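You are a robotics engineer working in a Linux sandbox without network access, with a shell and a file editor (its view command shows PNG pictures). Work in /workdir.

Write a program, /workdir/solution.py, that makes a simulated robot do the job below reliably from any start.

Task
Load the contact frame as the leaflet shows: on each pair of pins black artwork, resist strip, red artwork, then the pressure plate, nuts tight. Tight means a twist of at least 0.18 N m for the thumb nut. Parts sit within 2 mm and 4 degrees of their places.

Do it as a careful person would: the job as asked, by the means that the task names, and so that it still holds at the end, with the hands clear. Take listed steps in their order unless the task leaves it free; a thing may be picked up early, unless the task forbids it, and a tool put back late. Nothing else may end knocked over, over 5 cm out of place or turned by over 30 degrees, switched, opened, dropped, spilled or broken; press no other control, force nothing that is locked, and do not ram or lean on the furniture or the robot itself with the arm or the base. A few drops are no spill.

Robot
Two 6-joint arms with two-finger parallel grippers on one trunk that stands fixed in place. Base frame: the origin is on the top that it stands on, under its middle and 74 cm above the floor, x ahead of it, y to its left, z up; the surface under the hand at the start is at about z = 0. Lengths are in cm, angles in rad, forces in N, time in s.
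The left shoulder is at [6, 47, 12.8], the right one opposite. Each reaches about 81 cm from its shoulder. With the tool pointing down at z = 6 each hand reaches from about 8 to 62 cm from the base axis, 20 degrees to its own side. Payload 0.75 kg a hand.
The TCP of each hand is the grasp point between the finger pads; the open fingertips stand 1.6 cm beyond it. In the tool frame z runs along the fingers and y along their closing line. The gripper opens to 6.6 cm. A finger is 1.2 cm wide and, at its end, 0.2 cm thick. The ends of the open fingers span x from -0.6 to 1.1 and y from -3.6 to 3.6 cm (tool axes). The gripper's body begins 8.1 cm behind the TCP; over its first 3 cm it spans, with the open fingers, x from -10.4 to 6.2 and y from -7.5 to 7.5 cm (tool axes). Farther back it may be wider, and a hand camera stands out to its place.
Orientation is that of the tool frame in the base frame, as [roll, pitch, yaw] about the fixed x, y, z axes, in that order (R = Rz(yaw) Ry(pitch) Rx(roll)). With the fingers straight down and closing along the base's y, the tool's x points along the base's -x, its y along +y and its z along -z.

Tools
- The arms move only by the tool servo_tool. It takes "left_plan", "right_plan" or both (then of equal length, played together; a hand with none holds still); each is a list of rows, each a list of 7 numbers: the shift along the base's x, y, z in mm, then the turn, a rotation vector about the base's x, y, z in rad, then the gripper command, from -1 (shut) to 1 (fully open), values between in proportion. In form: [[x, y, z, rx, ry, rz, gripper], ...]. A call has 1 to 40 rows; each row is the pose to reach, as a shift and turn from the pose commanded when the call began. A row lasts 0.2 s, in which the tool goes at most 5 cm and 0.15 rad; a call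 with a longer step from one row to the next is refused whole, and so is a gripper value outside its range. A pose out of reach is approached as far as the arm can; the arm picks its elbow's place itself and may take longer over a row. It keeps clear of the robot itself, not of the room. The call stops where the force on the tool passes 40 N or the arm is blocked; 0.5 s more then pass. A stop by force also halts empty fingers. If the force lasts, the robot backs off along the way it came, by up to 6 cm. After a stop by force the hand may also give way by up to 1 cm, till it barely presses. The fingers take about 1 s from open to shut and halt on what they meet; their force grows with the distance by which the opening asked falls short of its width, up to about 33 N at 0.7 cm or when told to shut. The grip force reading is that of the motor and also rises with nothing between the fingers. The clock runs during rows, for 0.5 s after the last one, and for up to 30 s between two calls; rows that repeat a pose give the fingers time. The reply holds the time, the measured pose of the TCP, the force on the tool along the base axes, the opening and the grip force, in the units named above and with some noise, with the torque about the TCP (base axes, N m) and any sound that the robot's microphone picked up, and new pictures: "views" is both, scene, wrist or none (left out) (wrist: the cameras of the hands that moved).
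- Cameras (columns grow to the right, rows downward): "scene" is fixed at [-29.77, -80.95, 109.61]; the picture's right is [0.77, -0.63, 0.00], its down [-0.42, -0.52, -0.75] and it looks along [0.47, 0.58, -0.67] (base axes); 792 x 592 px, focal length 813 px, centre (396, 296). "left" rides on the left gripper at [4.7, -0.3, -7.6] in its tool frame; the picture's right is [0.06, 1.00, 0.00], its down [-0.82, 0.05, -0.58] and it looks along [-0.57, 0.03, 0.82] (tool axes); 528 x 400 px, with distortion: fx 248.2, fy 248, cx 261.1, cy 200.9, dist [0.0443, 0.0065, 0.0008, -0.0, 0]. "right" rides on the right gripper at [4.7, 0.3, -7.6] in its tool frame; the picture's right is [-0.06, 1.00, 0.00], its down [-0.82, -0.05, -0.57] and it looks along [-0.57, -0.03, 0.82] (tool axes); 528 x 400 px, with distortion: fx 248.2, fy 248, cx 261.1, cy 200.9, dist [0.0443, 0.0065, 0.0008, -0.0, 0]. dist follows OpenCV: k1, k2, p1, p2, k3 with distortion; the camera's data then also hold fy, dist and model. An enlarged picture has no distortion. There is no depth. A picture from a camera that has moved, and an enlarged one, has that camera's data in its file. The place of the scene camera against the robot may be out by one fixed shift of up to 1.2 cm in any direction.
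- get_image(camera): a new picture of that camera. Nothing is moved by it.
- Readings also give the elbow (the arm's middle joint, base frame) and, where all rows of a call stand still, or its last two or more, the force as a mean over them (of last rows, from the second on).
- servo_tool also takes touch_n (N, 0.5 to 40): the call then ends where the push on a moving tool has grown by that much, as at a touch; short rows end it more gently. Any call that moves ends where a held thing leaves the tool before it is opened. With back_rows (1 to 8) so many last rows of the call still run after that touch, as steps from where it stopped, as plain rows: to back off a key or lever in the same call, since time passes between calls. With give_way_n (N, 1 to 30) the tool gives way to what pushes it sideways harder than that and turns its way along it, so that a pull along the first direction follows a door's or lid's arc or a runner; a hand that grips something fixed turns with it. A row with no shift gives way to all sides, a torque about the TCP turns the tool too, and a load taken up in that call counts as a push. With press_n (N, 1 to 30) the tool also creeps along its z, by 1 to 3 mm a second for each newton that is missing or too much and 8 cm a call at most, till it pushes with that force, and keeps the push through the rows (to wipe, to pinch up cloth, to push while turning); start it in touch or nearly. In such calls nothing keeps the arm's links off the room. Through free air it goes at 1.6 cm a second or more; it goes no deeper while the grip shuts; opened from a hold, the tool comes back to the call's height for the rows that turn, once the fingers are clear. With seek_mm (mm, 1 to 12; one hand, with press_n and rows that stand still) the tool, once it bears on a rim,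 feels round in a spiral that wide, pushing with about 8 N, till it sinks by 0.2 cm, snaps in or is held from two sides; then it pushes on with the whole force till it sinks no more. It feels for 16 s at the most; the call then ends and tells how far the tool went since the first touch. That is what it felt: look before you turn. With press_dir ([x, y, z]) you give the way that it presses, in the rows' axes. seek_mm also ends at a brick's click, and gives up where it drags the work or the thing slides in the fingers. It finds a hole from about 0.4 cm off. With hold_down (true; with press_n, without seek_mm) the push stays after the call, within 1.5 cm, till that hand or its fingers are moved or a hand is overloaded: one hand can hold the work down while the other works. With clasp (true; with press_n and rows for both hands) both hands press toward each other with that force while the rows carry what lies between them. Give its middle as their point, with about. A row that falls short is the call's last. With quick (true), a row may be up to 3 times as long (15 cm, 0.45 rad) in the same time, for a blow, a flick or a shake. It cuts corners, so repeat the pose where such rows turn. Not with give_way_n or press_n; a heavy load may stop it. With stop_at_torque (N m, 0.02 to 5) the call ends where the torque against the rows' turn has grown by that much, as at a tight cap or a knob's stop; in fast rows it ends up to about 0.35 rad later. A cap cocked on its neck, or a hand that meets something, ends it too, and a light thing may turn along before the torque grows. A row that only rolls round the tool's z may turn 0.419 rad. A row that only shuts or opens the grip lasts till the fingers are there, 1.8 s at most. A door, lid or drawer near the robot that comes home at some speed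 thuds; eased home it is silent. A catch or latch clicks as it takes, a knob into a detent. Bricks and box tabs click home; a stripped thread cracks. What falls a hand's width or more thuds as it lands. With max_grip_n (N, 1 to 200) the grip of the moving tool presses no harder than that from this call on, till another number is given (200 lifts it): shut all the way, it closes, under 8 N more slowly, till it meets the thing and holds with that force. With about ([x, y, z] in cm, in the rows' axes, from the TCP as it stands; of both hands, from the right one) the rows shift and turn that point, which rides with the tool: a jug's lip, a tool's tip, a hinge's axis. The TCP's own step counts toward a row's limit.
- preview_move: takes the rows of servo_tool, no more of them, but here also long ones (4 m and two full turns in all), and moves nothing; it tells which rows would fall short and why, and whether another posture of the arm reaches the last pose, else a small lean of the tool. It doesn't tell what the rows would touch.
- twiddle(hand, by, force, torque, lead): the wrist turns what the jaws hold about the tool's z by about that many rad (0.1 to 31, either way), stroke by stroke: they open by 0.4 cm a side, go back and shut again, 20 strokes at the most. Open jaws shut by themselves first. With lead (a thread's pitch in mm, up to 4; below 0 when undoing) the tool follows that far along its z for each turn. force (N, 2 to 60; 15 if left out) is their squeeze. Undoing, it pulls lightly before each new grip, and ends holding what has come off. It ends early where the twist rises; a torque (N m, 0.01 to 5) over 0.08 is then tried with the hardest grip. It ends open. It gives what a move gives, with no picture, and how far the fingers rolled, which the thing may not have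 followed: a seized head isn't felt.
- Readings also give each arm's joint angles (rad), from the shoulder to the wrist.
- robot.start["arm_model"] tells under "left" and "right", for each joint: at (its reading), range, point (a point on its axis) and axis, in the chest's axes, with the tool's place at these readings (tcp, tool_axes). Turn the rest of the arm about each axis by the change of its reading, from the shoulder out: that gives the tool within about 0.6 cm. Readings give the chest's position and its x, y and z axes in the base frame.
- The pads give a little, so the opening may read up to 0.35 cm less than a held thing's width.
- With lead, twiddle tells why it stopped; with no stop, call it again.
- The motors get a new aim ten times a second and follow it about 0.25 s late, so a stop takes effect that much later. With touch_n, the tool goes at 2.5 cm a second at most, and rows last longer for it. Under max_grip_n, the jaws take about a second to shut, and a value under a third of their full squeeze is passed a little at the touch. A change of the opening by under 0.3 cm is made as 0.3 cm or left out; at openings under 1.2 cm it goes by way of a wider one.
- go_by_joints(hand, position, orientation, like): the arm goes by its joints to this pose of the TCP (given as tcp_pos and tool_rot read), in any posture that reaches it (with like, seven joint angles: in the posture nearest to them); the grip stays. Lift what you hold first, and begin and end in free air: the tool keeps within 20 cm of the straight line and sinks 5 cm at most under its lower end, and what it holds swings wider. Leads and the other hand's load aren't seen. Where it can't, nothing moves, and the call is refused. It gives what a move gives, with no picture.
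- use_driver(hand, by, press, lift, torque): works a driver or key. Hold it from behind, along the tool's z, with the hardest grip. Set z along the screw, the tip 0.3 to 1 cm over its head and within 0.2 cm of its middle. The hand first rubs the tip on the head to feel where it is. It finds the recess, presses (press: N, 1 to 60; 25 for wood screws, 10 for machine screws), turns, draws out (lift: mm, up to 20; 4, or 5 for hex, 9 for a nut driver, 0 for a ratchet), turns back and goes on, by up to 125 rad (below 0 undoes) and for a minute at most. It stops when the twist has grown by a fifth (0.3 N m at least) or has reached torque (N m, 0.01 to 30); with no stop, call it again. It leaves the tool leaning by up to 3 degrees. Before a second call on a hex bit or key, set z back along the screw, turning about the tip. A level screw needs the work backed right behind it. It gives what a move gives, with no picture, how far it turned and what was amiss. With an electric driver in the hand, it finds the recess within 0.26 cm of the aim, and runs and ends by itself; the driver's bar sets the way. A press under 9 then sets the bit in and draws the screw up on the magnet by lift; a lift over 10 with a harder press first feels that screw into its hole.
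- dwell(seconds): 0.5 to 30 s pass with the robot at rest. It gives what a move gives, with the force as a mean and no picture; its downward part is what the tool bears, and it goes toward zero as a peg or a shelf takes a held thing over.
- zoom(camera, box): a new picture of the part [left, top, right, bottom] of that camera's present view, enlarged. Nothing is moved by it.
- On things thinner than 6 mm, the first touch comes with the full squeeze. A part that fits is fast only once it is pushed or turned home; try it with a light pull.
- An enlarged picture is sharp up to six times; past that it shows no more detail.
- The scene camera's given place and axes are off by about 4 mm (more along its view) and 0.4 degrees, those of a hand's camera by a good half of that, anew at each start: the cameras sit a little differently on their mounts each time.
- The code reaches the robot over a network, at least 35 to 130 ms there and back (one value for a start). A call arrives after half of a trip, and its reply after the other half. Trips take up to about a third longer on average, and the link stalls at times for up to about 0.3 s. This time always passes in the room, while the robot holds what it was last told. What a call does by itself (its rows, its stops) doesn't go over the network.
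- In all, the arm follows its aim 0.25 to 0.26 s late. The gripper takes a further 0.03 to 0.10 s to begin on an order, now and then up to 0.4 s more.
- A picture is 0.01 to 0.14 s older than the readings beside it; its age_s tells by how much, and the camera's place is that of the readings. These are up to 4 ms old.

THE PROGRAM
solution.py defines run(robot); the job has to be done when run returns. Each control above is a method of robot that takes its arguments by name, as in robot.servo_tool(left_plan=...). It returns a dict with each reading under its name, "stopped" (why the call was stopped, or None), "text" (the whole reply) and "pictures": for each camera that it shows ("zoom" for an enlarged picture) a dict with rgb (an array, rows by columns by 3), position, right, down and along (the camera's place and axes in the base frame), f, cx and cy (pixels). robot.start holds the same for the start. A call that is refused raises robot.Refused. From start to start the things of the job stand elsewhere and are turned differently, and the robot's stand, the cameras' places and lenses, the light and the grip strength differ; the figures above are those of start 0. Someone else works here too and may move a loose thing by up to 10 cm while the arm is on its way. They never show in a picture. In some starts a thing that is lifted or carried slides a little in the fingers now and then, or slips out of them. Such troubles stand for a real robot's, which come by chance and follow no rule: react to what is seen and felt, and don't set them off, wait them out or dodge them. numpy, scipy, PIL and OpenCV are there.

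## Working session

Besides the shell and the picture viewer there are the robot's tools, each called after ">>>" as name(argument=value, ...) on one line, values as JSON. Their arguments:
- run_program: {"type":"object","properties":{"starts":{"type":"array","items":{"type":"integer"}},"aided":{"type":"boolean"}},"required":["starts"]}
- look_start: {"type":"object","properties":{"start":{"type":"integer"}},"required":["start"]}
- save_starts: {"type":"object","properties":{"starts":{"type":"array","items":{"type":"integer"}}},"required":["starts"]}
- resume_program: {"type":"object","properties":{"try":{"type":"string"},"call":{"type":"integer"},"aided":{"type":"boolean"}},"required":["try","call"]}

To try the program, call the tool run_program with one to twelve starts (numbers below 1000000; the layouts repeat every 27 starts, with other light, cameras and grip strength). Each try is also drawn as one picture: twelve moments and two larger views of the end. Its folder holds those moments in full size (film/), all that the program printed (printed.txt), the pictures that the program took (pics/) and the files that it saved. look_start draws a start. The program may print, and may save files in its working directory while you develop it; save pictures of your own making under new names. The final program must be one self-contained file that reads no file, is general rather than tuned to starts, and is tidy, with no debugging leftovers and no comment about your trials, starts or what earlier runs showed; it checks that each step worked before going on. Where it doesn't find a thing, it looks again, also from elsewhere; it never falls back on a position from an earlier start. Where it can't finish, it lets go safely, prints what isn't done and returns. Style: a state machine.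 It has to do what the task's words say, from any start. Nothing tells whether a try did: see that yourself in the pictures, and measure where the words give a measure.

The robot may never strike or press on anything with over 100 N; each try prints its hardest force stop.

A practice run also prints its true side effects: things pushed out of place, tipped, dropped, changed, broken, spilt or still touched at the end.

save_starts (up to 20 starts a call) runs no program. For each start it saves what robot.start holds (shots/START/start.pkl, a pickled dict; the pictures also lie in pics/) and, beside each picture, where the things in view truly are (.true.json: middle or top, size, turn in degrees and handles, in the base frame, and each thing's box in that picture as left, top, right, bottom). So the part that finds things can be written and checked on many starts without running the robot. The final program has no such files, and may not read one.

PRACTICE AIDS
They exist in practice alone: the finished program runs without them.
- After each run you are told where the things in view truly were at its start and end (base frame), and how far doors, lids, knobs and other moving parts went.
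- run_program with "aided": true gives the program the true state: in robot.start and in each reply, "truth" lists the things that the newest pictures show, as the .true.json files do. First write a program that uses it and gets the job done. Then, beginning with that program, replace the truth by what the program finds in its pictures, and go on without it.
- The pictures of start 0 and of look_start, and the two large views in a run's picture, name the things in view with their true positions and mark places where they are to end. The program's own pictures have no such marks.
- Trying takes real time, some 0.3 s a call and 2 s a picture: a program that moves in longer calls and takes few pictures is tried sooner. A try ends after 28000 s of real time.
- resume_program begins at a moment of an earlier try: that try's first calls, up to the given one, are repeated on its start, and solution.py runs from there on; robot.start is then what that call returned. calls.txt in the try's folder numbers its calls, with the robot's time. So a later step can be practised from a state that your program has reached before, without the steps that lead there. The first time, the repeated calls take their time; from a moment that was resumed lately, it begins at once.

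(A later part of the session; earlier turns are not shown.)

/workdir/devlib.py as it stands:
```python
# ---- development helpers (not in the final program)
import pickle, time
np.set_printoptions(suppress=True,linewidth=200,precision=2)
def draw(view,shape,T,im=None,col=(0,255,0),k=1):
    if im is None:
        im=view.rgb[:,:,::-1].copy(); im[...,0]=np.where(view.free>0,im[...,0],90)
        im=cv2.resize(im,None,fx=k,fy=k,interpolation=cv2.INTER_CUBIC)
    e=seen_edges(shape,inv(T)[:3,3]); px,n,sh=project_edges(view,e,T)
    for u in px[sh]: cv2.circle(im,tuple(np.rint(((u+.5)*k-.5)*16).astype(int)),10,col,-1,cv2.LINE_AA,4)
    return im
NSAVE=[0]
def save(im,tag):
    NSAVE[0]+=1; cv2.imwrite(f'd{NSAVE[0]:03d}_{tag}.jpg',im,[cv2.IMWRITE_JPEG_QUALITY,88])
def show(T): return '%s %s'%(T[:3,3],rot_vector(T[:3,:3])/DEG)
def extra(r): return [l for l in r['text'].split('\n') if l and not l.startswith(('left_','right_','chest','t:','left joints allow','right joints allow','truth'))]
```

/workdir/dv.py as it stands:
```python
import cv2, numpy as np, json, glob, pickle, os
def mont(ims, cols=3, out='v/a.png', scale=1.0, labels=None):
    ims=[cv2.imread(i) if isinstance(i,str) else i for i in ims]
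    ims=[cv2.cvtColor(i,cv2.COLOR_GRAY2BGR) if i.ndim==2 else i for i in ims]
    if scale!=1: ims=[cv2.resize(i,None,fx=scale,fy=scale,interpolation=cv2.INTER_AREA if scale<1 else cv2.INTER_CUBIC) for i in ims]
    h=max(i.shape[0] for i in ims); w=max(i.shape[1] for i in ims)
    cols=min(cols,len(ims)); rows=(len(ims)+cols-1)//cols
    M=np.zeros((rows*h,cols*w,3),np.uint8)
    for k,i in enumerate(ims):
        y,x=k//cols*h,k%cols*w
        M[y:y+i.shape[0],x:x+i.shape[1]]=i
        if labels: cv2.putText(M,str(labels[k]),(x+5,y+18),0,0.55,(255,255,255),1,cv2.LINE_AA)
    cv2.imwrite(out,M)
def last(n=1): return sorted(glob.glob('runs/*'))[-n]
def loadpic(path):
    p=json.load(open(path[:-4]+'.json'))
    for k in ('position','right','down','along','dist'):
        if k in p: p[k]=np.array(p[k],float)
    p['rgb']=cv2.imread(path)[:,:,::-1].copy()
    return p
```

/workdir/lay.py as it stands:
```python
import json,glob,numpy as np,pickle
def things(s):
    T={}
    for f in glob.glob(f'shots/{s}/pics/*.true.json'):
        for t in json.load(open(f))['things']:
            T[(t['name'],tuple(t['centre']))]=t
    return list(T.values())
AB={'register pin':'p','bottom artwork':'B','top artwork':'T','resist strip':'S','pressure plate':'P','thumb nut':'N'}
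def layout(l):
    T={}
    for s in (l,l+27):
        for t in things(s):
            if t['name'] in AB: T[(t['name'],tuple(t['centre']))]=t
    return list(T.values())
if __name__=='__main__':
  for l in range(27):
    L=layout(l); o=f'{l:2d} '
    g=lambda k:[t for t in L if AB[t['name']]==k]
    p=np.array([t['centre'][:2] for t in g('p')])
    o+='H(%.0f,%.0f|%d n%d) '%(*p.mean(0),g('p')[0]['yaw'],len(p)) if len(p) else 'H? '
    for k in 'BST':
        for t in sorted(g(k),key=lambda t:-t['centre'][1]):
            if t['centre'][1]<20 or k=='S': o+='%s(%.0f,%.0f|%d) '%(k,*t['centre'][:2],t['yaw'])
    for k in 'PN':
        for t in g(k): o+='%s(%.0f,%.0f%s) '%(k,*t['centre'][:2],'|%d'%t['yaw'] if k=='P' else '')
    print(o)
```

```bash
cd /workdir; grep -n "black artwork" runs/041_start1/log.txt | head -3; awk 'NR>135' runs/041_start1/log.txt | grep -v "settle\|first_allowed\|things " | cut -c1-170 | head -170
```

```text
33:[73]    things black artwork(37.7,-5.1,1.40|82) black artwork(61.3,7.5,-0.71|-87)
39:[81]    things black artwork(37.8,-5.1,1.40|81)
46:[86]    things black artwork(37.7,-5.2,1.40|82) black artwork(32.1,41.2,1.40|90)
[311] PICK t=317 left ('black artwork', (0, -5.0, 2.4)) black artwork(32.1,40.9,1.40|-88)
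[316]    fit d041 Strip s0.94 v0.86 d18 [ 0.01  0.09 -0.18] [ 0.7   0.15 -0.06]
[319]    fit d042 Strip s0.96 v0.65 d11 [-0.02  0.04 -0.19] [-0.07  1.06  0.2 ]
[322]    set_fingers (0, 15.0) -> 4.92 tips[32.13 42.75  1.  ]
[327]    fit d043 Strip s0.96 v0.54 d10 [-0.1   0.01 -0.07] [-0.12  1.3   0.28]
[327] PLACE t=331 left ('black artwork', (0, -5.0, 2.4)) 
[332]    fit d044 Frame s0.87 v0.34 d21 [-0.01 -0.01 -0.01] [0.1  0.19 0.04]
[335]    fit d045 Strip s0.99 v0.54 d10 [ 0.01 -0.02  0.03] [ 0.15 -0.26 -0.16]
[335]    fit d046 Frame s0.92 v0.13 d16 [ 0.   -0.06 -0.03] [-0.09 -0.07 -0.16]
[337]    dip 0.69 mark[[5.48, -4.93, 3.99], [-5.72, -4.93, 4.16]]
[339]    fit d047 Strip s0.99 v0.54 d10 [-0. -0.  0.] [ 0.12 -0.   -0.01]
[342]    set_fingers (6.2,) -> 6.24 tips[32.32 13.65  2.65]
[343] CHECK t=347 left ('black artwork', (0, -5.0, 2.4)) 
[345]    fit d048 Strip s0.95 v0.70 d14 [ 0.01  0.   -0.25] [ 0.04 -0.82 -0.02]
[345] FIND_PART t=348 left ('black artwork', (0, 5.0, 2.4)) 
[345] PICK t=348 left ('black artwork', (0, 5.0, 2.4)) black artwork(37.8,-5.1,1.40|82)
[350]    fit d049 Strip s0.91 v1.00 d17 [-0.08  0.02 -0.13] [-0.1  -0.12  0.1 ]
[353]    fit d050 Strip s0.94 v1.00 d11 [ 0.01  0.01 -0.07] [-0.12 -0.29 -0.02]
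[357]    set_fingers (0, 15.0) -> 4.92 tips[37.38 -7.16  0.97]
[362]    fit d051 Strip s0.93 v0.90 d10 [0.06 0.   0.07] [-0.76 -0.29 -0.19]
[362] PLACE t=365 left ('black artwork', (0, 5.0, 2.4)) 
[367]    fit d052 Frame s0.73 v0.18 d21 [ 0.04 -0.04 -0.02] [ 0.06 -0.21 -0.14]
[370]    fit d053 Strip s0.98 v0.91 d10 [-0.01  0.   -0.11] [0.35 2.23 0.09]
[370]    fit d054 Frame s0.84 v0.09 d16 [-0.03  0.04  0.05] [ 0.05  0.01 -0.13]
[373]    dip 0.69 mark[[-5.69, 5.02, 4.18], [5.51, 5.03, 4.0]]
[375]    fit d055 Strip s0.96 v0.91 d10 [-0.01  0.    0.  ] [ 0.02 -0.05  0.  ]
[378]    set_fingers (6.2,) -> 6.2 tips[28.44 23.62  2.67]
[379] CHECK t=382 left ('black artwork', (0, 5.0, 2.4)) 
[381]    fit d056 Strip s0.93 v1.00 d14 [-0.07  0.   -0.18] [-0.29 -0.51 -0.03]
[381] FIND_PART t=383 left ('resist strip', (0, -5.0, 2.6999999999999997)) 
[381] PICK t=383 left ('resist strip', (0, -5.0, 2.6999999999999997)) resist strip(29.8,-3.9,1.40|82)
[386]    fit d057 Strip s1.00 v1.00 d18 [-0.09 -0.02 -0.03] [ 0.  -0.5  0. ]
[389]    fit d058 Strip s1.00 v1.00 d11 [ 0.01 -0.   -0.01] [-0.05 -0.24 -0.01]
[396]    set_fingers (0, 15.0) -> 4.92 tips[29.44 -5.94  0.66]
[401]    fit d059 Strip s0.92 v0.81 d10 [-0.06 -0.01  0.37] [-0.32 -0.21 -0.25]
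[401] PLACE t=403 left ('resist strip', (0, -5.0, 2.6999999999999997)) 
[406]    fit d060 Frame s0.78 v0.24 d21 [-0.01  0.03 -0.07] [-0.15  0.18  0.19]
[409]    fit d061 Strip s0.92 v0.82 d10 [ 0.03 -0.02  0.  ] [0.28 0.11 0.14]
[409]    fit d062 Frame s0.83 v0.14 d16 [0.02 0.11 0.02] [ 0.16  0.08 -0.05]
[411]    dip 0.66 mark[[-5.63, -4.91, 4.08], [5.57, -4.91, 3.96]]
[413]    fit d063 Strip s0.83 v0.82 d10 [-0.02  0.02 -0.05] [ 0.   -0.69 -0.13]
[415]    set_fingers (6.2,) -> 6.2 tips[28.65 13.69  2.75]
[416] CHECK t=418 left ('resist strip', (0, -5.0, 2.6999999999999997)) 
[418]    fit d064 Strip s0.88 v1.00 d14 [-0.03 -0.09 -0.14] [-0.18 -1.2  -0.14]
[418] FIND_PART t=419 left ('resist strip', (0, 5.0, 2.6999999999999997)) 
[418] PICK t=419 left ('resist strip', (0, 5.0, 2.6999999999999997)) resist strip(48.1,41.3,1.40|-90)
[423]    fit d065 Strip s1.00 v1.00 d18 [ 0.07 -0.    0.06] [0.22 0.73 0.05]
[426]    fit d066 Strip s0.99 v1.00 d11 [ 0.   -0.    0.07] [ 0.13  0.52 -0.01]
[426]    sight RAISED the resist strip is not seen at [48.1 41.2  1.4]
[426] RECOVER t=428 left ('resist strip', (0, 5.0, 2.6999999999999997)) resist strip(48.1,41.2,1.40|-90)
[426] TROUBLE the resist strip is not seen at [48.1 41.2  1.4]
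[428] FIND_PART t=431 left ('resist strip', (0, 5.0, 2.6999999999999997)) 
[433] PICK t=440 left ('resist strip', (0, 5.0, 2.6999999999999997)) resist strip(48.1,41.2,1.40|-90)
[437]    fit d067 Strip s1.00 v1.00 d18 [0.01 0.01 0.05] [-0.07 -0.23  0.1 ]
[440]    fit d068 Strip s1.00 v1.00 d11 [-0.    0.01  0.06] [-0.06 -0.09  0.02]
[443]    set_fingers (0, 15.0) -> 4.92 tips[48.09 43.17  0.89]
[448]    fit d069 Strip s0.99 v0.84 d10 [-0.06 -0.    0.2 ] [-0.14 -0.23 -0.06]
[448] PLACE t=453 left ('resist strip', (0, 5.0, 2.6999999999999997)) 
[453]    fit d070 Frame s0.76 v0.23 d21 [-0.   -0.08  0.  ] [ 0.33 -0.    0.03]
[456]    fit d071 Strip s0.96 v0.84 d10 [-0.03  0.   -0.03] [-0.04 -0.59 -0.  ]
[456]    fit d072 Frame s0.91 v0.08 d16 [-0.03  0.05 -0.05] [-0.03  0.08  0.1 ]
[458]    dip 0.68 mark[[-5.65, 5.02, 4.19], [5.55, 5.03, 4.01]]
[460]    fit d073 Strip s0.91 v0.85 d10 [-0.01 -0.   -0.  ] [ 0.19 -0.37 -0.02]
[463]    set_fingers (6.2,) -> 6.2 tips[28.62 23.7   2.91]
[464] CHECK t=470 left ('resist strip', (0, 5.0, 2.6999999999999997)) 
[466]    fit d074 Strip s0.88 v1.00 d14 [-0.01 -0.02 -0.14] [-0.64 -1.23  0.18]
[466] FIND_PART t=471 left ('red artwork', (0, -5.0, 2.9)) 
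[466] PICK t=471 left ('red artwork', (0, -5.0, 2.9)) red artwork(40.1,41.2,1.40|90)
[471]    fit d075 Strip s0.79 v1.00 d18 [ 0.03  0.03 -0.06] [-0.03  0.87  0.12]
[474]    fit d076 Strip s0.89 v1.00 d11 [-0.02 -0.01 -0.03] [ 0.21  0.44 -0.03]
[476]    set_fingers (0, 15.0) -> 4.92 tips[39.96 43.23  0.95]
[481]    fit d077 Strip s0.87 v0.91 d10 [-0.08 -0.02  0.16] [0.12 0.34 0.55]
[481] PLACE t=486 left ('red artwork', (0, -5.0, 2.9)) 
[486]    fit d078 Frame s0.78 v0.26 d21 [-0.03 -0.01 -0.08] [ 0.09  0.13 -0.09]
[489]    fit d079 Strip s0.84 v0.90 d10 [ 0.06 -0.    0.01] [ 0.43  0.39 -0.05]
[489]    fit d080 Frame s0.84 v0.17 d16 [-0.04  0.01  0.1 ] [-0.06  0.16  0.09]
[496]    dip 0.74 mark[[5.69, -5.0, 4.45], [-5.51, -5.01, 4.47]]
[497]    dip 0.66 mark[[5.66, -5.15, 4.37], [-5.54, -5.16, 4.48]]
[499]    fit d081 Strip s0.88 v0.90 d10 [-0.04 -0.    0.06] [-0.16  1.48 -0.01]
[502]    fit d082 Strip s0.87 v0.90 d10 [-0.  0. -0.] [ 0.05 -0.07  0.  ]
[502]    fit d083 Frame s0.85 v0.14 d16 [-0.02  0.01 -0.03] [-0.01  0.03  0.  ]
[508]    dip 0.69 mark[[5.57, -5.01, 4.11], [-5.63, -5.02, 4.16]]
[510]    fit d084 Strip s0.84 v0.90 d10 [0.02 0.   0.02] [ 0.15  0.14 -0.02]
[512]    set_fingers (6.2,) -> 6.24 tips[28.44 13.7   3.08]
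[513] CHECK t=518 left ('red artwork', (0, -5.0, 2.9)) 
[515]    fit d085 Strip s0.85 v1.00 d14 [-0.02  0.02 -0.17] [-0.57 -1.37 -0.15]
[515] FIND_PART t=519 left ('red artwork', (0, 5.0, 2.9)) 
[515] PICK t=519 left ('red artwork', (0, 5.0, 2.9)) red artwork(45.7,-6.3,1.40|81)
[522]    fit d086 Strip s0.84 v1.00 d32 [-0.    0.    0.02] [ 0.26 -0.17  0.05]
[531]    fit d087 Strip s0.20 v0.90 d18 [0.3  0.7  1.55] [14.15 10.4  -0.41]
[535]    fit d088 Strip s0.19 v0.95 d18 [0.31 0.13 0.67] [-27.76  12.93   3.82]
[539]    fit d089 Strip s0.17 v1.00 d18 [ 0.16 -0.01 -0.05] [11.57  7.88 -0.87]
[543]    fit d090 Strip s0.17 v0.95 d18 [-0.37  0.26 -0.47] [-7.84 -2.53  2.61]
[547]    fit d091 Strip s0.21 v0.97 d18 [-0.39  0.24 -0.33] [-0.51 -4.81  0.37]
[551]    fit d092 Strip s0.18 v0.98 d18 [0.61 0.69 0.89] [16.72 12.49 -4.68]
[555]    fit d093 Strip s0.15 v0.92 d18 [ 0.42  0.03 -0.73] [ 5.82 -7.37  6.75]
[560]    fit d094 Strip s0.19 v0.83 d18 [ 0.4  -0.07 -0.48] [-6.66 -2.35 -0.15]
[566]    fit d095 Strip s0.33 v0.94 d18 [-0.06  0.05  1.15] [-4.11 13.1   3.37]
[573]    fit d096 Strip s0.23 v0.94 d18 [-0.09 -0.02 -0.97] [ 1.4   0.58 -1.9 ]
[573] RECOVER t=576 right ('red artwork', (0, 5.0, 2.9)) red artwork(45.7,-6.3,1.40|81)
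[573] TROUBLE the red artwork is not seen at [45.7 -6.3  1.4]
[574] FIND_PART t=578 right ('red artwork', (0, 5.0, 2.9)) 
[580] PICK t=594 left ('red artwork', (0, 5.0, 2.9)) red artwork(45.6,-6.3,1.40|81)
[584]    fit d097 Strip s0.78 v0.72 d19 [-0.06  0.02 -0.14] [-2.66 -0.65  0.43]
[587]    fit d098 Strip s0.69 v0.54 d13 [-0.02 -0.   -0.18] [-0.16 -0.11 -0.18]
[587]    sight RAISED the red artwork is not seen at [45.6 -6.3  1.4]
[587] RECOVER t=604 left ('red artwork', (0, 5.0, 2.9)) red artwork(45.6,-6.3,1.40|82)
[587] TROUBLE the red artwork is not seen at [45.6 -6.3  1.4]
[589] FIND_PART t=606 left ('red artwork', (0, 5.0, 2.9)) 
[594] PICK t=614 left ('red artwork', (0, 5.0, 2.9)) red artwork(45.6,-6.3,1.40|81)
[598]    fit d099 Strip s0.76 v0.70 d18 [-0.09  0.01 -0.15] [-2.76 -0.69  0.49]
[601]    fit d100 Strip s0.73 v0.55 d13 [ 0.01 -0.04 -0.18] [-0.11 -0.08 -0.14]
[604]    set_fingers (0, 15.0) -> 4.92 tips[46.42 -0.93  0.68]
[609] RECOVER t=632 left ('red artwork', (0, 5.0, 2.9)) red artwork(45.7,-6.2,1.40|82)
[609] TROUBLE the red artwork has left the fingers
[611]    set_fingers (1.5,) -> 1.49 tips[46.52 -1.14  4.83]
[612] FIND_PART t=635 left ('red artwork', (0, 5.0, 2.9)) 
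[616] PICK t=642 left ('red artwork', (0, 5.0, 2.9)) red artwork(45.7,-6.1,1.40|81)
[620]    fit d101 Strip s0.77 v0.70 d18 [-0.08 -0.   -0.14] [-2.93 -0.69  0.44]
[623]    fit d102 Strip s0.71 v0.54 d13 [-0.01 -0.01 -0.18] [-0.18 -0.02 -0.26]
[625]    set_fingers (0, 15.0) -> 4.92 tips[46.4  -0.8   0.61]
[630]    fit d103 Strip s0.70 v0.39 d11 [-0.3   0.02  0.33] [-1.26  0.16 -0.08]
[630] PLACE t=659 left ('red artwork', (0, 5.0, 2.9)) 
[635]    fit d104 Frame s1.00 v0.13 d22 [-0.01 -0.02 -0.08] [-0.22  0.11  0.1 ]
[638]    fit d105 Strip s0.84 v0.40 d11 [-0.01  0.   -0.01] [ 0.17 -1.26  0.11]
[638]    fit d106 Frame s0.88 v0.14 d16 [-0.    0.07  0.02] [ 0.06 -0.01  0.04]
[640]    dip 0.79 mark[[-5.7, 5.01, 4.29], [5.5, 5.06, 4.07]]
[641]    dip 0.38 mark[[-5.75, 5.04, 4.29], [5.45, 5.0, 3.98]]
[643]    fit d107 Strip s0.84 v0.39 d11 [ 0.01 -0.01 -0.01] [ 0.08 -0.03  0.16]
[645]    set_fingers (6.2,) -> 6.2 tips[35.9  23.61  3.08]
[646] CHECK t=678 left ('red artwork', (0, 5.0, 2.9)) 
[648]    fit d108 Strip s0.86 v0.60 d15 [-0.04 -0.08 -0.16] [ 0.16  0.03 -0.39]
[648] FIND_PART t=679 left ('pressure plate', (0, 0, 3.1999999999999997)) 
[648] PICK t=679 left ('pressure plate', (0, 0, 3.1999999999999997)) pressure plate(45.7,19.0,0.00|0)
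[653]    fit d109 Plate s0.97 v0.70 d19 [ 0.   -0.    0.02] [ 0.12 -0.13 -0.07]
[656]    fit d110 Plate s0.94 v0.63 d14 [0.02 0.03 0.02] [ 0.13 -0.42  0.12]
[658]    set_fingers (0, 200.0) -> 1.55 tips[45.62 19.03  1.07]
[663]    fit d111 Plate s0.90 v0.40 d11 [0.04 0.   0.26] [-0.03 -0.8  -0.34]
[663] PLACE t=696 left ('pressure plate', (0, 0, 3.1999999999999997)) 
[668]    fit d112 Frame s0.78 v0.30 d22 [-0.04 -0.06 -0.02] [-0.08 -0.49 -0.15]
[671]    fit d113 Plate s0.94 v0.40 d11 [-0. -0. -0.] [ 0.01 -0.13 -0.02]
[671]    fit d114 Frame s0.73 v0.26 d17 [0.05 0.02 0.03] [0.03 0.17 0.3 ]
[671]    sight RAISED the contact frame is not seen at [30.5 18.6 -0.1]
[671] RECOVER t=708 left ('pressure plate', (0, 0, 3.1999999999999997)) 
[671] TROUBLE the contact frame is not seen at [30.5 18.6 -0.1]
[672] FIND_FRAME t=710 left ('pressure plate', (0, 0, 3.1999999999999997)) 
[712] REPLY stopped in row 4 (left hand): the force on the tool passed its limit at 40 N (the readings are from after the stop); the commanded pose is now the measured on
[712] RECOVER t=761 left ('pressure plate', (0, 0, 3.1999999999999997)) 
[712] TROUBLE the left hand stopped: stopped in row 4 (left hand): the force on the tool passed its limit at 40 N (the readings are from after the stop); the commanded po
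[713] FIND_FRAME t=762 left ('pressure plate', (0, 0, 3.1999999999999997)) 
[794] RECOVER t=844 left ('pressure plate', (0, 0, 3.1999999999999997)) 
[794] TROUBLE the contact frame is nowhere to be seen
[795] FIND_FRAME t=849 left ('pressure plate', (0, 0, 3.1999999999999997)) 
[876] RECOVER t=932 left ('pressure plate', (0, 0, 3.1999999999999997)) 
[876] TROUBLE the contact frame is nowhere to be seen
[877] FIND_FRAME t=937 left ('pressure plate', (0, 0, 3.1999999999999997)) 
[952] RECOVER t=1015 left ('pressure plate', (0, 0, 3.1999999999999997)) 
[952] TROUBLE the contact frame is nowhere to be seen
[953] FIND_FRAME t=1020 left ('pressure plate', (0, 0, 3.1999999999999997)) 
[955] REPLY stopped in row 20 (left hand): the held thing left the tool; the commanded pose is now the measured one ['heard: thud', 'stops so far: 1, the hardest at 40 N'
[955] RECOVER t=1025 left ('pressure plate', (0, 0, 3.1999999999999997)) 
[955] TROUBLE the left hand stopped: stopped in row 20 (left hand): the held thing left the tool; the commanded pose is now the measured one
[957]    set_fingers (1.5,) -> 1.49 tips[30.22 18.53 22.36]
[957] FIND_FRAME t=1028 left ('pressure plate', (0, 0, 3.1999999999999997)) 
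[1026] RECOVER t=1102 left ('pressure plate', (0, 0, 3.1999999999999997)) 
[1026] TROUBLE the left hand stopped: out of reach
[1027] FIND_FRAME t=1104 left ('pressure plate', (0, 0, 3.1999999999999997)) 
[1069] FIND_PART t=1160 left ('pressure plate', (0, 0, 3.1999999999999997)) 
[1127] PICK t=1230 left ('pressure plate', (0, 0, 3.1999999999999997)) pressure plate(33.5,20.0,0.00|70)
[1131]    fit d115 Plate s0.15 v0.70 d19 [ 0.15  0.29 -0.04] [-5.18  0.11  1.16]
```

View /workdir/runs/041_start1/film.png

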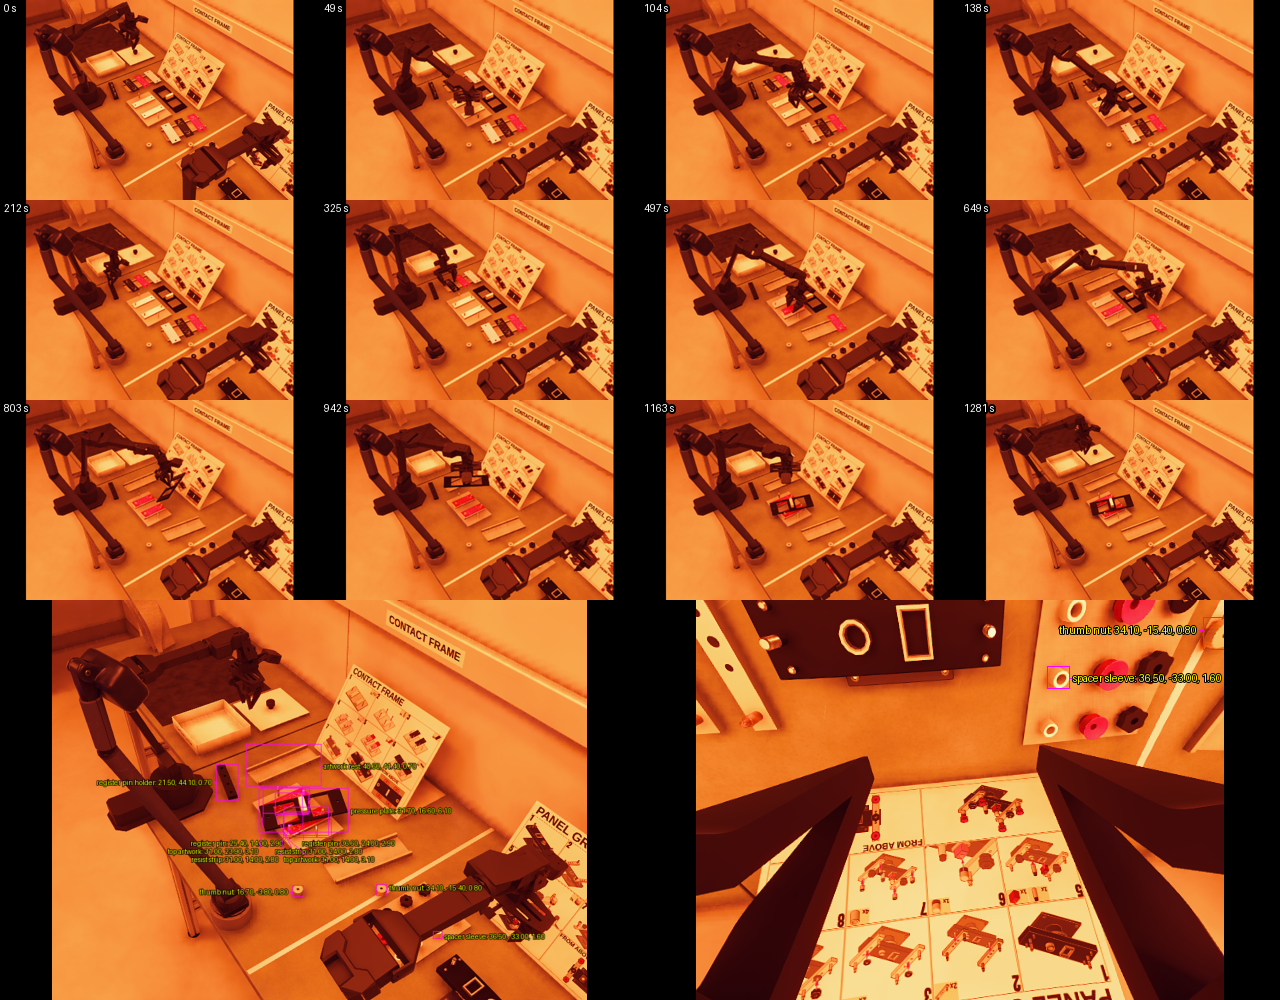

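```bash
cd /workdir; sed -n '120,150p' runs/041_start1/log.txt | cut -c1-200; cat m.py; python3 m.py '041_start1' 'd039*,d040*,d066*,d086*,d087*,d088*,d098*,d112*,d114*' 3 0.8
```

```text
[234]    dip 0.58 mark[[5.65, 5.0, 1.5]]
[236]    set_fingers (2.0,) -> 2.05 tips[36.07 23.73  3.1 ]
[237] CHECK t=237 left ('register pin', (5.6, 5.0, 1.2)) 
[240]    fit d038 Pin s0.77 v1.00 d15 [-0.01  0.01  0.02] [ 0.34  0.11 -0.  ]
[240] FIND_PART t=238 left ('black artwork', (0, -5.0, 2.4)) 
[240] PICK t=238 left ('black artwork', (0, -5.0, 2.4)) black artwork(32.1,41.2,1.40|90)
[241]    first_allowed left n11 k0 cost0.8 tips[32.1 39.2  1.1] head90 lean20
[245]    fit d039 Strip s0.84 v1.00 d18 [-0.16  0.03 -0.13] [ 0.38 -0.89  0.01]
[248]    fit d040 Strip s0.88 v1.00 d11 [ 0.02  0.01 -0.07] [-0.17 -1.38  0.05]
[248]    settle miss 0.10 0.11
[249]    settle miss 0.07 0.01
[250]    set_fingers (0, 15.0) -> 4.95 tips[32.07 39.06  0.92]
[255] RECOVER t=255 left ('black artwork', (0, -5.0, 2.4)) black artwork(32.1,41.1,1.40|90)
[255] TROUBLE the black artwork has left the fingers
[257]    set_fingers (1.5,) -> 1.49 tips[32.25 38.96  4.31]
[258] FIND_PART t=258 left ('black artwork', (0, -5.0, 2.4)) 
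[259]    first_allowed left n33 k0 cost0.1 tips[32.2 40.5 23.4] head30 lean15
[264]    first_allowed left n32 k0 cost0.0 tips[30.4 42.1 22. ] head0 lean15
[265]    first_allowed left n25 k0 cost0.3 tips[46.9 42.8 22. ] head-90 lean15
[271]    first_allowed left n30 k2 cost0.4 tips[13.3 43.2 22. ] head-150 lean15
[275]    first_allowed left n31 k0 cost0.2 tips[30.1 19.  22. ] head-120 lean15
[279]    first_allowed left n14 k0 cost0.5 tips[47.6 19.2 22. ] head-180 lean15
[283]    first_allowed left n32 k0 cost0.1 tips[13.  18.5 22. ] head-60 lean15
[287]    things black artwork(37.7,-5.2,1.40|82)
[288]    first_allowed left n7 k0 cost2.2 tips[26.2  1.  20.6] head-60 lean-5
[292]    first_allowed left n3 k0 cost2.7 tips[39.9  6.7 16.8] head-60 lean-25
[295]    things black artwork(37.8,-5.1,1.40|82)
[299]    first_allowed left n13 k3 cost1.5 tips[16.8  1.5 20.6] head-120 lean-5
[303]    first_allowed left n24 k0 cost0.1 tips[31.5 40.9 23.4] head-60 lean15
[307]    first_allowed left n32 k0 cost0.0 tips[30.4 42.1 22. ] head0 lean15
[308]    first_allowed left n17 k0 cost0.3 tips[48.  42.6 22. ] head90 lean15
#!/usr/bin/env python3
# usage: m.py run_glob pattern [cols] [scale] [slice]
import sys,os; from dv import *
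d=sorted(glob.glob('runs/'+sys.argv[1]))[-1]; fs=sorted(sum([glob.glob(d+'/'+p) for p in sys.argv[2].split(',')],[]))
if len(sys.argv)>5: fs=eval('fs['+sys.argv[5]+']')
if os.path.exists('v/a.png'): os.remove('v/a.png')
mont(fs,int(sys.argv[3]) if len(sys.argv)>3 else 3,scale=float(sys.argv[4]) if len(sys.argv)>4 else 1,labels=[os.path.basename(f)[:-4] for f in fs]); print(d,len(fs))
runs/041_start1 9
```

View /workdir/v/a.png

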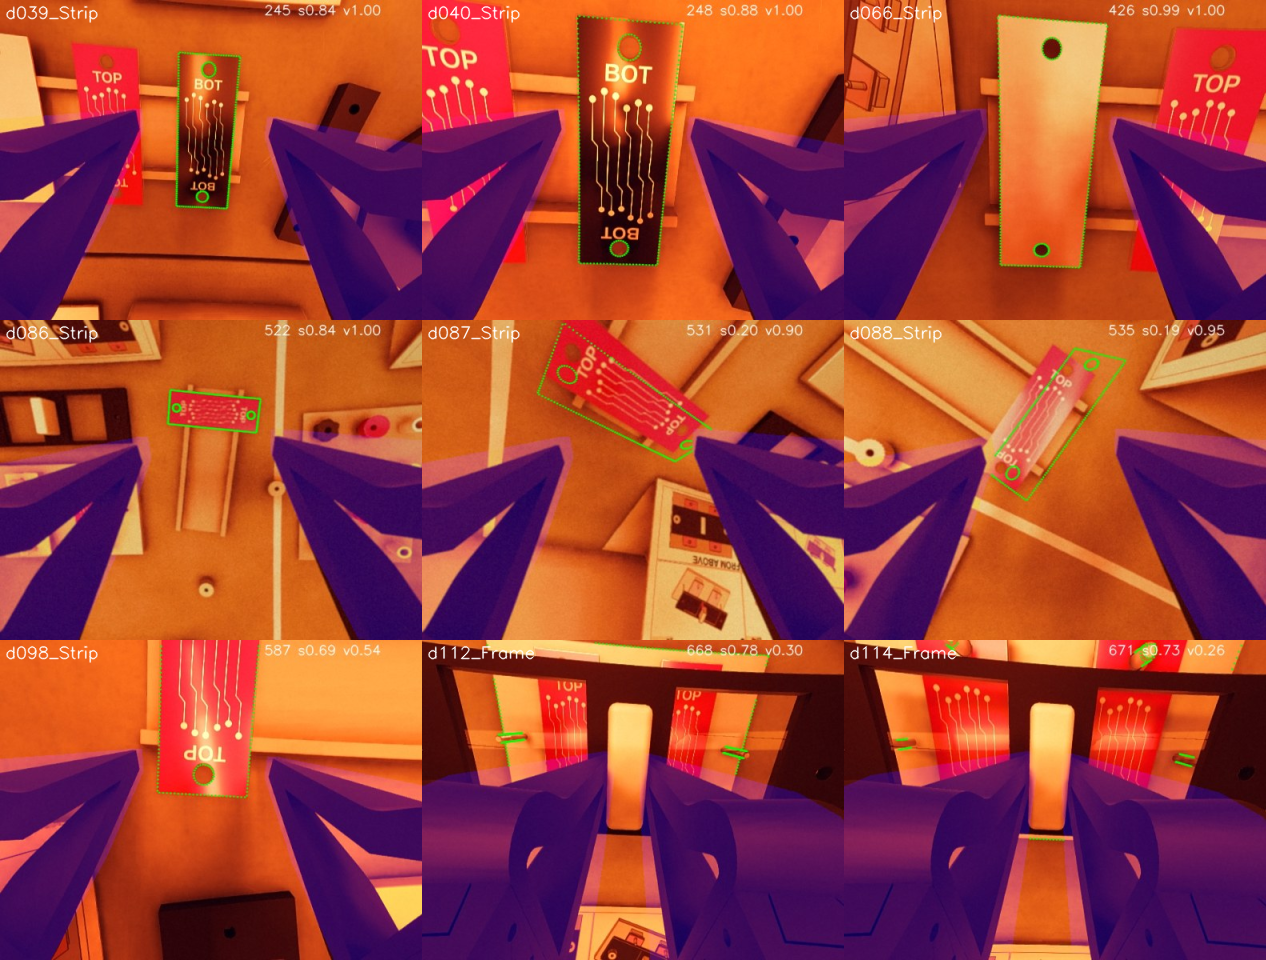

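```bash
cd /workdir; sed -n '249,257p' runs/041_start1/calls.txt | cut -c1-400; ls runs/041_start1/pics | sed -n '1,6p'; ls runs/041_start1/pics | wc -l; ls runs/041_start1/film; grep -n "REPLY\|TROUBLE" runs/041_start3/log.txt | cut -c1-300
```

```text
249 248.8 s servo_tool
250 251.1 s servo_tool
251 251.9 s servo_tool
252 252.7 s servo_tool
253 253.5 s servo_tool
254 254.6 s dwell
255 254.7 s get_image
256 256.3 s dwell
257 257.3 s servo_tool
000_left.json
000_left.png
000_right.json
000_right.png
000_scene.json
000_scene.png
494
00_0s.png
01_49s.png
02_104s.png
03_138s.png
04_212s.png
05_325s.png
06_497s.png
07_649s.png
08_803s.png
09_942s.png
10_1163s.png
11_1281s.png
159:[300] TROUBLE the contact frame is not seen at [31.6 18.2  0. ]
181:[367] TROUBLE the contact frame is not seen at [31.5 18.2  0. ]
205:[436] TROUBLE the contact frame is not seen at [31.7 18.2  0.1]
229:[506] TROUBLE the contact frame is not seen at [31.7 18.2  0.1]
253:[576] TROUBLE the contact frame is not seen at [31.7 18.2  0.1]
277:[647] TROUBLE the contact frame is not seen at [31.7 18.2  0.1]
301:[717] TROUBLE the contact frame is not seen at [31.7 18.2  0.1]
325:[787] TROUBLE the contact frame is not seen at [31.7 18.2  0.1]
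334:[821] REPLY stopped in row 11 (left hand): the held thing left the tool; the commanded pose is now the measured one ['stopped in row 11 (left hand): the held thing left the tool; the commanded pose is now the measured one']
```

```bash
cd /workdir; ls runs/041_start1/pics | grep -E "^(248|255|601|609)"; python3 m.py '041_start1' 'pics/248_left.png,pics/255_left.png,pics/601_left.png,pics/609_left.png,d10[23]*' 3 0.8; sed -n '140,165p' runs/041_start3/log.txt | cut -c1-200
```

```text
255_zoom.json
255_zoom.png
runs/041_start1 2
[273]    set_fingers (6.2,) -> 6.22 tips[29.44 13.23  3.31]
[274] CHECK t=270 left ('black artwork', (0, -5.0, 2.4)) 
[276]    fit d046 Strip s0.90 v1.00 d15 [-0.03  0.01 -0.19] [-0.42 -0.92  0.17]
[276] FIND_PART t=270 left ('black artwork', (0, 5.0, 2.4)) 
[276] PICK t=270 left ('black artwork', (0, 5.0, 2.4)) black artwork(40.5,-6.8,1.40|-85)
[277]    first_allowed left n5 k0 cost1.5 tips[40.7 -8.8  1.1] head95 lean30
[281]    fit d047 Strip s0.84 v1.00 d18 [ 0.05 -0.04 -0.16] [ 1.01  0.28 -0.19]
[284]    fit d048 Strip s0.89 v1.00 d11 [-0.   -0.02 -0.09] [0.42 0.29 0.09]
[285]    settle miss 0.07 0.02
[286]    settle miss 0.06 0.04
[287]    set_fingers (0, 15.0) -> 4.93 tips[40.54 -8.92  0.77]
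[292]    fit d049 Strip s0.97 v0.90 d10 [0.03 0.   0.23] [ 0.34  0.21 -0.22]
[292] PLACE t=286 left ('black artwork', (0, 5.0, 2.4)) 
[293]    first_allowed left n2 k0 cost1.1 tips[29.6 23.3  2.5] head0 lean30
[297]    fit d050 Frame s0.72 v0.18 d21 [-0.01 -0.04  0.  ] [ 0.1  -0.22 -0.09]
[300]    fit d051 Strip s0.92 v0.90 d10 [-0.02 -0.   -0.01] [ 0.68 -0.13 -0.  ]
[300]    fit d052 Frame s0.70 v0.12 d16 [-0.04  0.05  0.  ] [-0.02  0.   -0.03]
[300]    sight RAISED the contact frame is not seen at [31.6 18.2  0. ]
[300] RECOVER t=295 left ('black artwork', (0, 5.0, 2.4)) 
[300] TROUBLE the contact frame is not seen at [31.6 18.2  0. ]
[302] FIND_FRAME t=298 left ('black artwork', (0, 5.0, 2.4)) 
[303]    first_allowed left n30 k0 cost0.1 tips[31.4 18.2 21.9] head-90 lean15
[307]    first_allowed left n31 k0 cost0.0 tips[31.9 23.8 21.9] head-30 lean15
[311]    first_allowed left n33 k0 cost0.0 tips[14.8 23.9 21.9] head-60 lean15
[315]    first_allowed left n12 k0 cost0.8 tips[32.1  0.2 21.9] head150 lean15
[320]    first_allowed left n20 k1 cost0.4 tips[48.9 24.2 21.9] head-150 lean15
```

View /workdir/v/a.png

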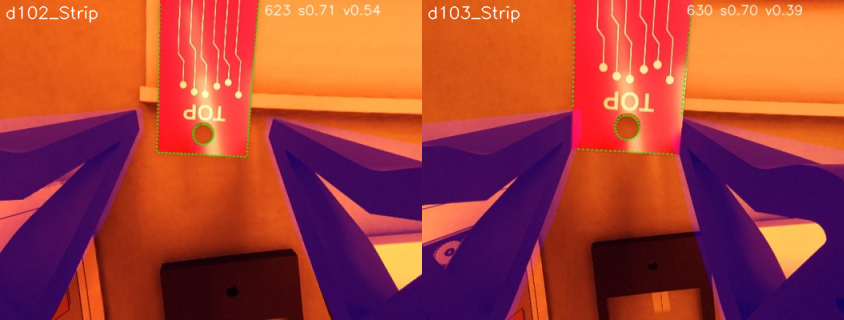

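```bash
cd /workdir; cat > pc.py <<'E'
#!/usr/bin/env python3
# usage: pc.py run calls(comma or a-b) [cols] [scale] : montage of the pictures taken at these calls
import sys,os; from dv import *
d=sorted(glob.glob('runs/'+sys.argv[1]))[-1]; n=0; m={}
for l in open(d+'/calls.txt'):
    w=l.split()
    if w and w[-1] in('get_image','zoom'): n+=1; m[int(w[0])]=n
want=[]
for t in sys.argv[2].split(','):
    a=t.split('-'); want+=[c for c in range(int(a[0]),int(a[-1])+1) if c in m]
fs=[glob.glob(d+'/pics/%03d_*.png'%m[c])[0] for c in want]
if os.path.exists('v/a.png'): os.remove('v/a.png')
mont(fs,int(sys.argv[3]) if len(sys.argv)>3 else 3,scale=float(sys.argv[4]) if len(sys.argv)>4 else .8,labels=[str(c) for c in want]); print(d,len(fs))
E
python3 pc.py 041_start1 248,255,258-266,601,609
```

```text
Traceback (most recent call last):
  File "/workdir/pc.py", line 11, in <module>
    fs=[glob.glob(d+'/pics/%03d_*.png'%m[c])[0] for c in want]
        ~~~~~~~~~~~~~~~~~~~~~~~~~~~~~~~~~~~~^^^
IndexError: list index out of range
```

View /workdir/v/a.png

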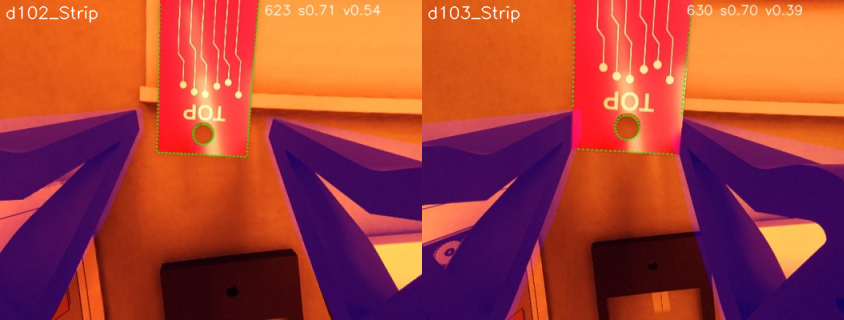

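```bash
cd /workdir; ls runs/041_start1/pics | grep png | sed -n '1,30p' | tr '\n' ' '; head -30 runs/041_start1/calls.txt | tr '\n' ';'; cat runs/041_start1/pics/007_left.json | head -c 900
```

```text
000_left.png 000_right.png 000_scene.png 003_scene.png 007_left.png 013_left.png 020_left.png 029_left.png 036_left.png 042_left.png 048_left.png 056_left.png 062_left.png 069_left.png 075_left.png 081_left.png 086_left.png 091_left.png 096_left.png 1002_left.png 1006_left.png 1017_left.png 101_left.png 1021_left.png 1025_left.png 1029_left.png 102_scene.png 1034_left.png 1041_left.png 1045_left.png 1 1.4 s servo_tool;2 3.2 s servo_tool;3 3.3 s get_image;4 4.3 s preview_move;5 6.9 s servo_tool;6 8.0 s dwell;7 8.1 s get_image;8 8.6 s preview_move;9 14.0 s servo_tool;10 15.1 s dwell;11 15.2 s get_image;12 15.6 s preview_move;13 16.5 s servo_tool;14 19.4 s servo_tool;15 20.2 s servo_tool;16 21.3 s dwell;17 21.4 s get_image;18 21.7 s preview_move;19 21.8 s preview_move;20 21.9 s preview_move;21 22.8 s servo_tool;22 26.4 s servo_tool;23 27.2 s servo_tool;24 28.3 s dwell;25 28.4 s get_image;26 28.8 s preview_move;27 29.6 s servo_tool;28 35.8 s servo_tool;29 36.6 s servo_tool;30 37.7 s dwell;{"position": [27.84, 22.09, 31.73], "right": [0.834, 0.5518, 0.0076], "down": [0.4964, -0.756, 0.4267], "along": [0.2411, -0.3521, -0.9043], "f": 248.2, "cx": 261.1, "cy": 200.9, "fy": 248.0, "dist": [0.0443, 0.0065, 0.0008, -0.0, 0], "model": "radial", "age_s": 0.021}
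```

```bash
cd /workdir; sed -i "s#^fs=.*#al=sorted([f for f in glob.glob(d+'/pics/*.png') if '/000_' not in f],key=lambda f:int(os.path.basename(f).split('_')[0])); fs=[al[m[c]-1] for c in want]#" pc.py; python3 pc.py 041_start1 248,255,258-266,601,609
```

```text
runs/041_start1 5
```

View /workdir/v/a.png

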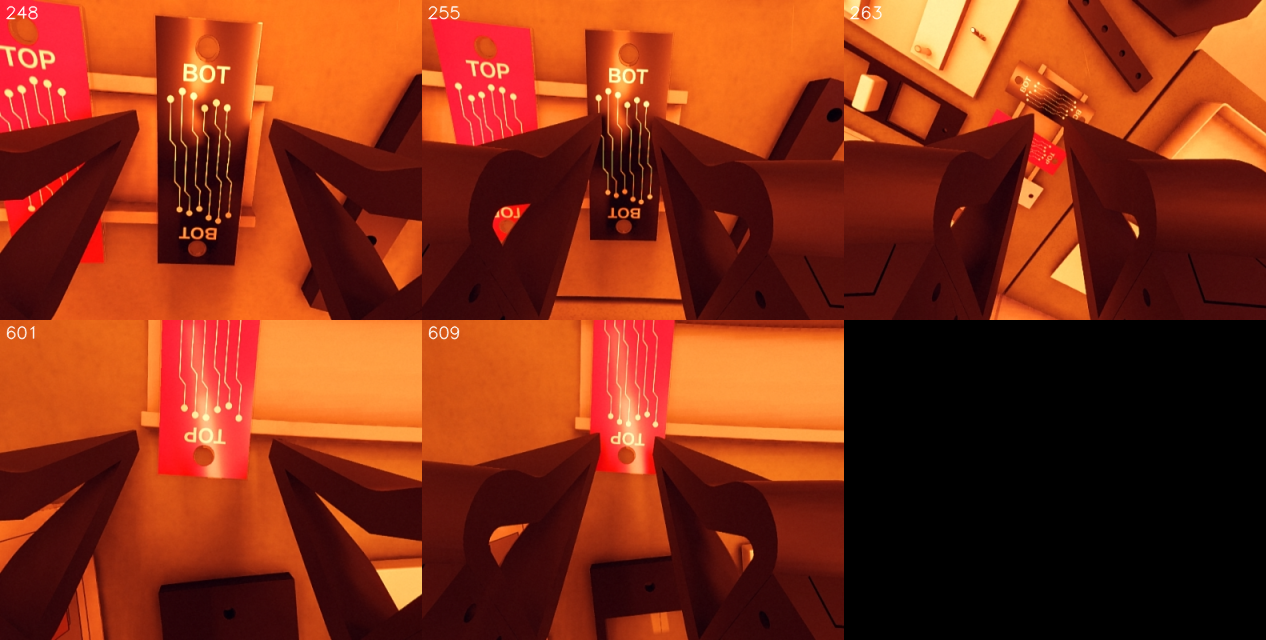

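```bash
cd /workdir; cp runs/041_start3/d050* runs/041_start1/e050.jpg; cp runs/041_start3/d052* runs/041_start1/e052.jpg; python3 m.py '041_start1' 'e05*,d060*,d070*,d078*,d044*' 2 1.2
```

```text
runs/041_start1 6
```

View /workdir/v/a.png

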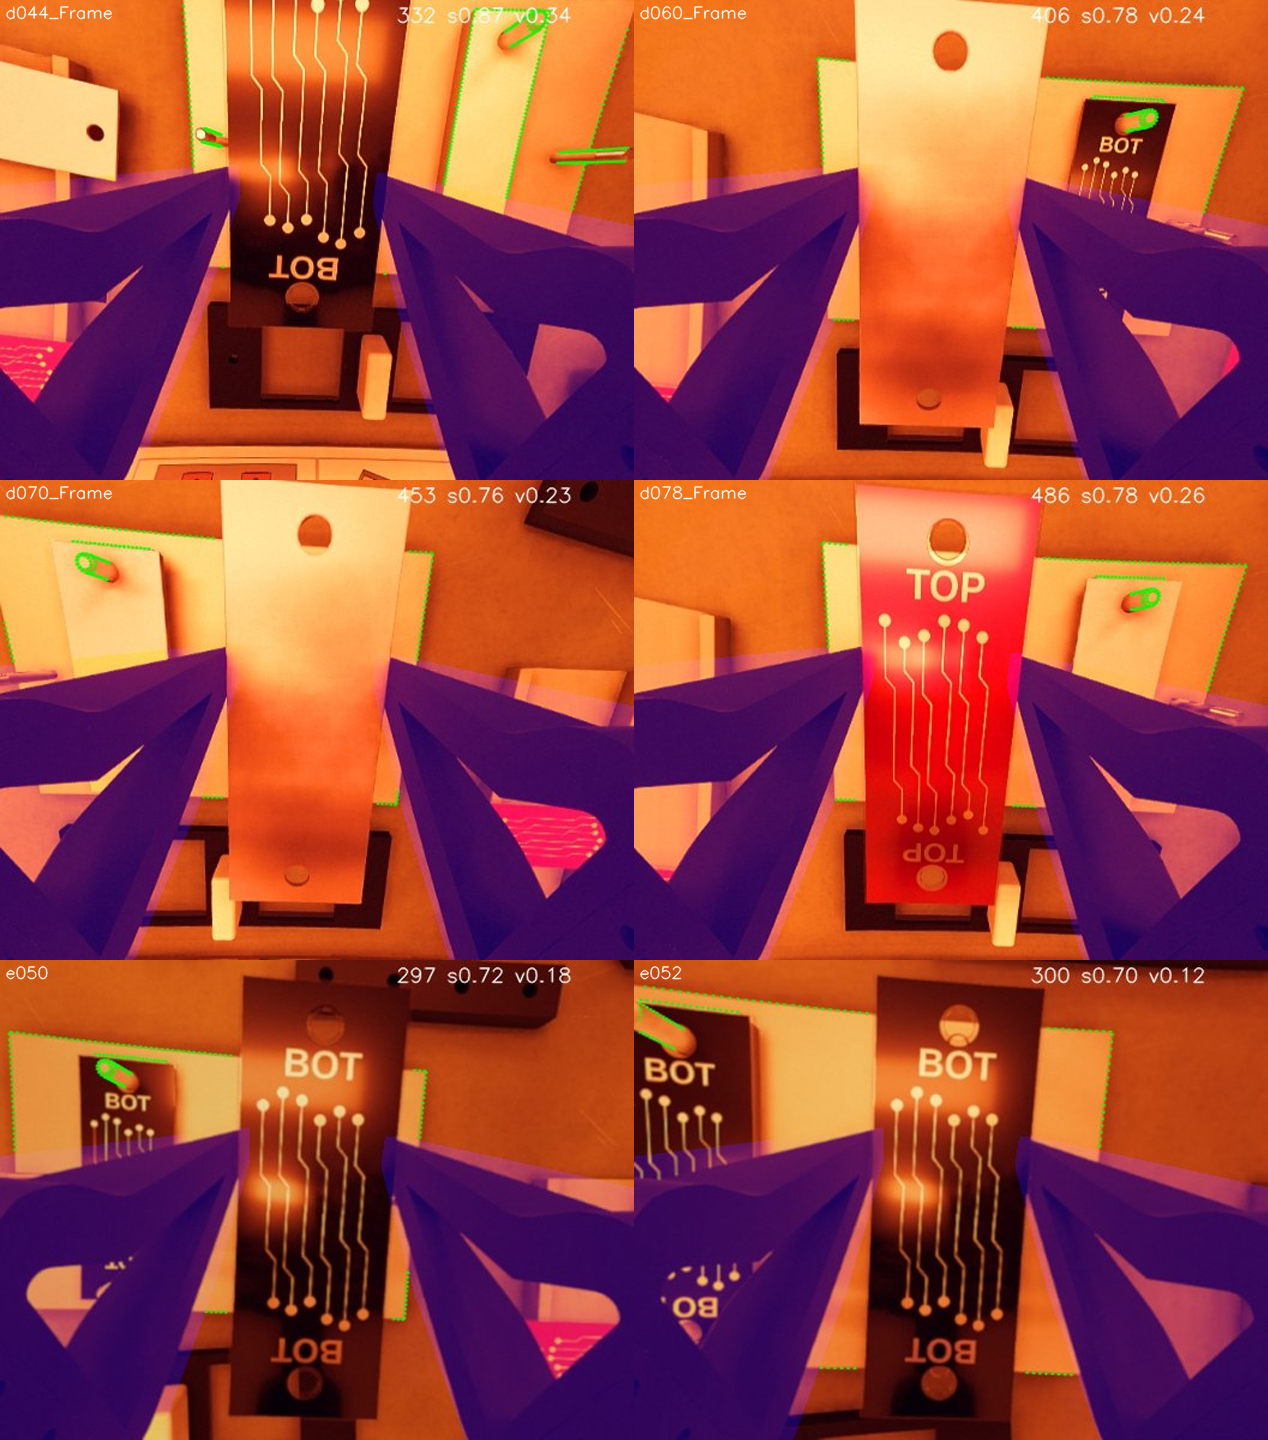

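```bash
cd /workdir; cat s6.py | head -60; cat lib.py | head -40
```

```text
from lib import *
import sys,time
from lay import layout,AB
KK={'B':BLACK,'S':RESIST,'T':RED_FILM,'P':PLATE,'N':NUT,'p':PIN,'L':LEAFLET,'F':FRAME}
def test(s,v,C,off,tag):
    L=layout(s%27); tr={k:[t['centre'][:2] for t in L if AB[t['name']]==k] for k in 'BTSPNp'}; tr['F']=[(31,19)]; tr['L']=[(55,19)]
    t0=time.time(); O=Overhead(v,C,(31,19),40); o='%2d %3s '%(s,tag)
    for k,kind in KK.items():
        for t in O.things(kind):
            if t.kind is HOLDER: continue
            good=min(norm(t.at[:2]-off-x) for x in tr[k])<(12 if k=='L' else 3.5 if tag=='s' else 1.2)
            o+=k if good else ' !%s%s '%(k,t.at.round(0))
            if k=='L': o+='(%.0f,%.0f)'%(*t.at[:2],)
            if k in'BST' and t.at[2]!=1.4: o+='z%.1f'%t.at[2]
    print(o,'%.1fs'%(time.time()-t0),flush=True)
if sys.argv[1]=='h':
  for s in (5,20,22):
    W,rec=pickle.load(open(f'runs/039_start{s}/survey.pkl','rb'))
    for a,C,d in rec[1:]:
        v=View.__new__(View); v.__dict__.update(d,smoothed={},blockers=[]); test(s,v,C,W[:2,3]-(31,19),a)
else:
  for s in eval(sys.argv[1]):
    st=pickle.load(open(f'shots/{s}/start.pkl','rb')); v=View(st['pictures']['scene']); test(s,v,v.read_pose,np.zeros(2),'s')
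import glob as _g
exec(''.join(open(f).read()+'\n' for f in sorted(_g.glob('/workdir/src/*.py')))+open('/workdir/devlib.py').read())
from dv import *
```

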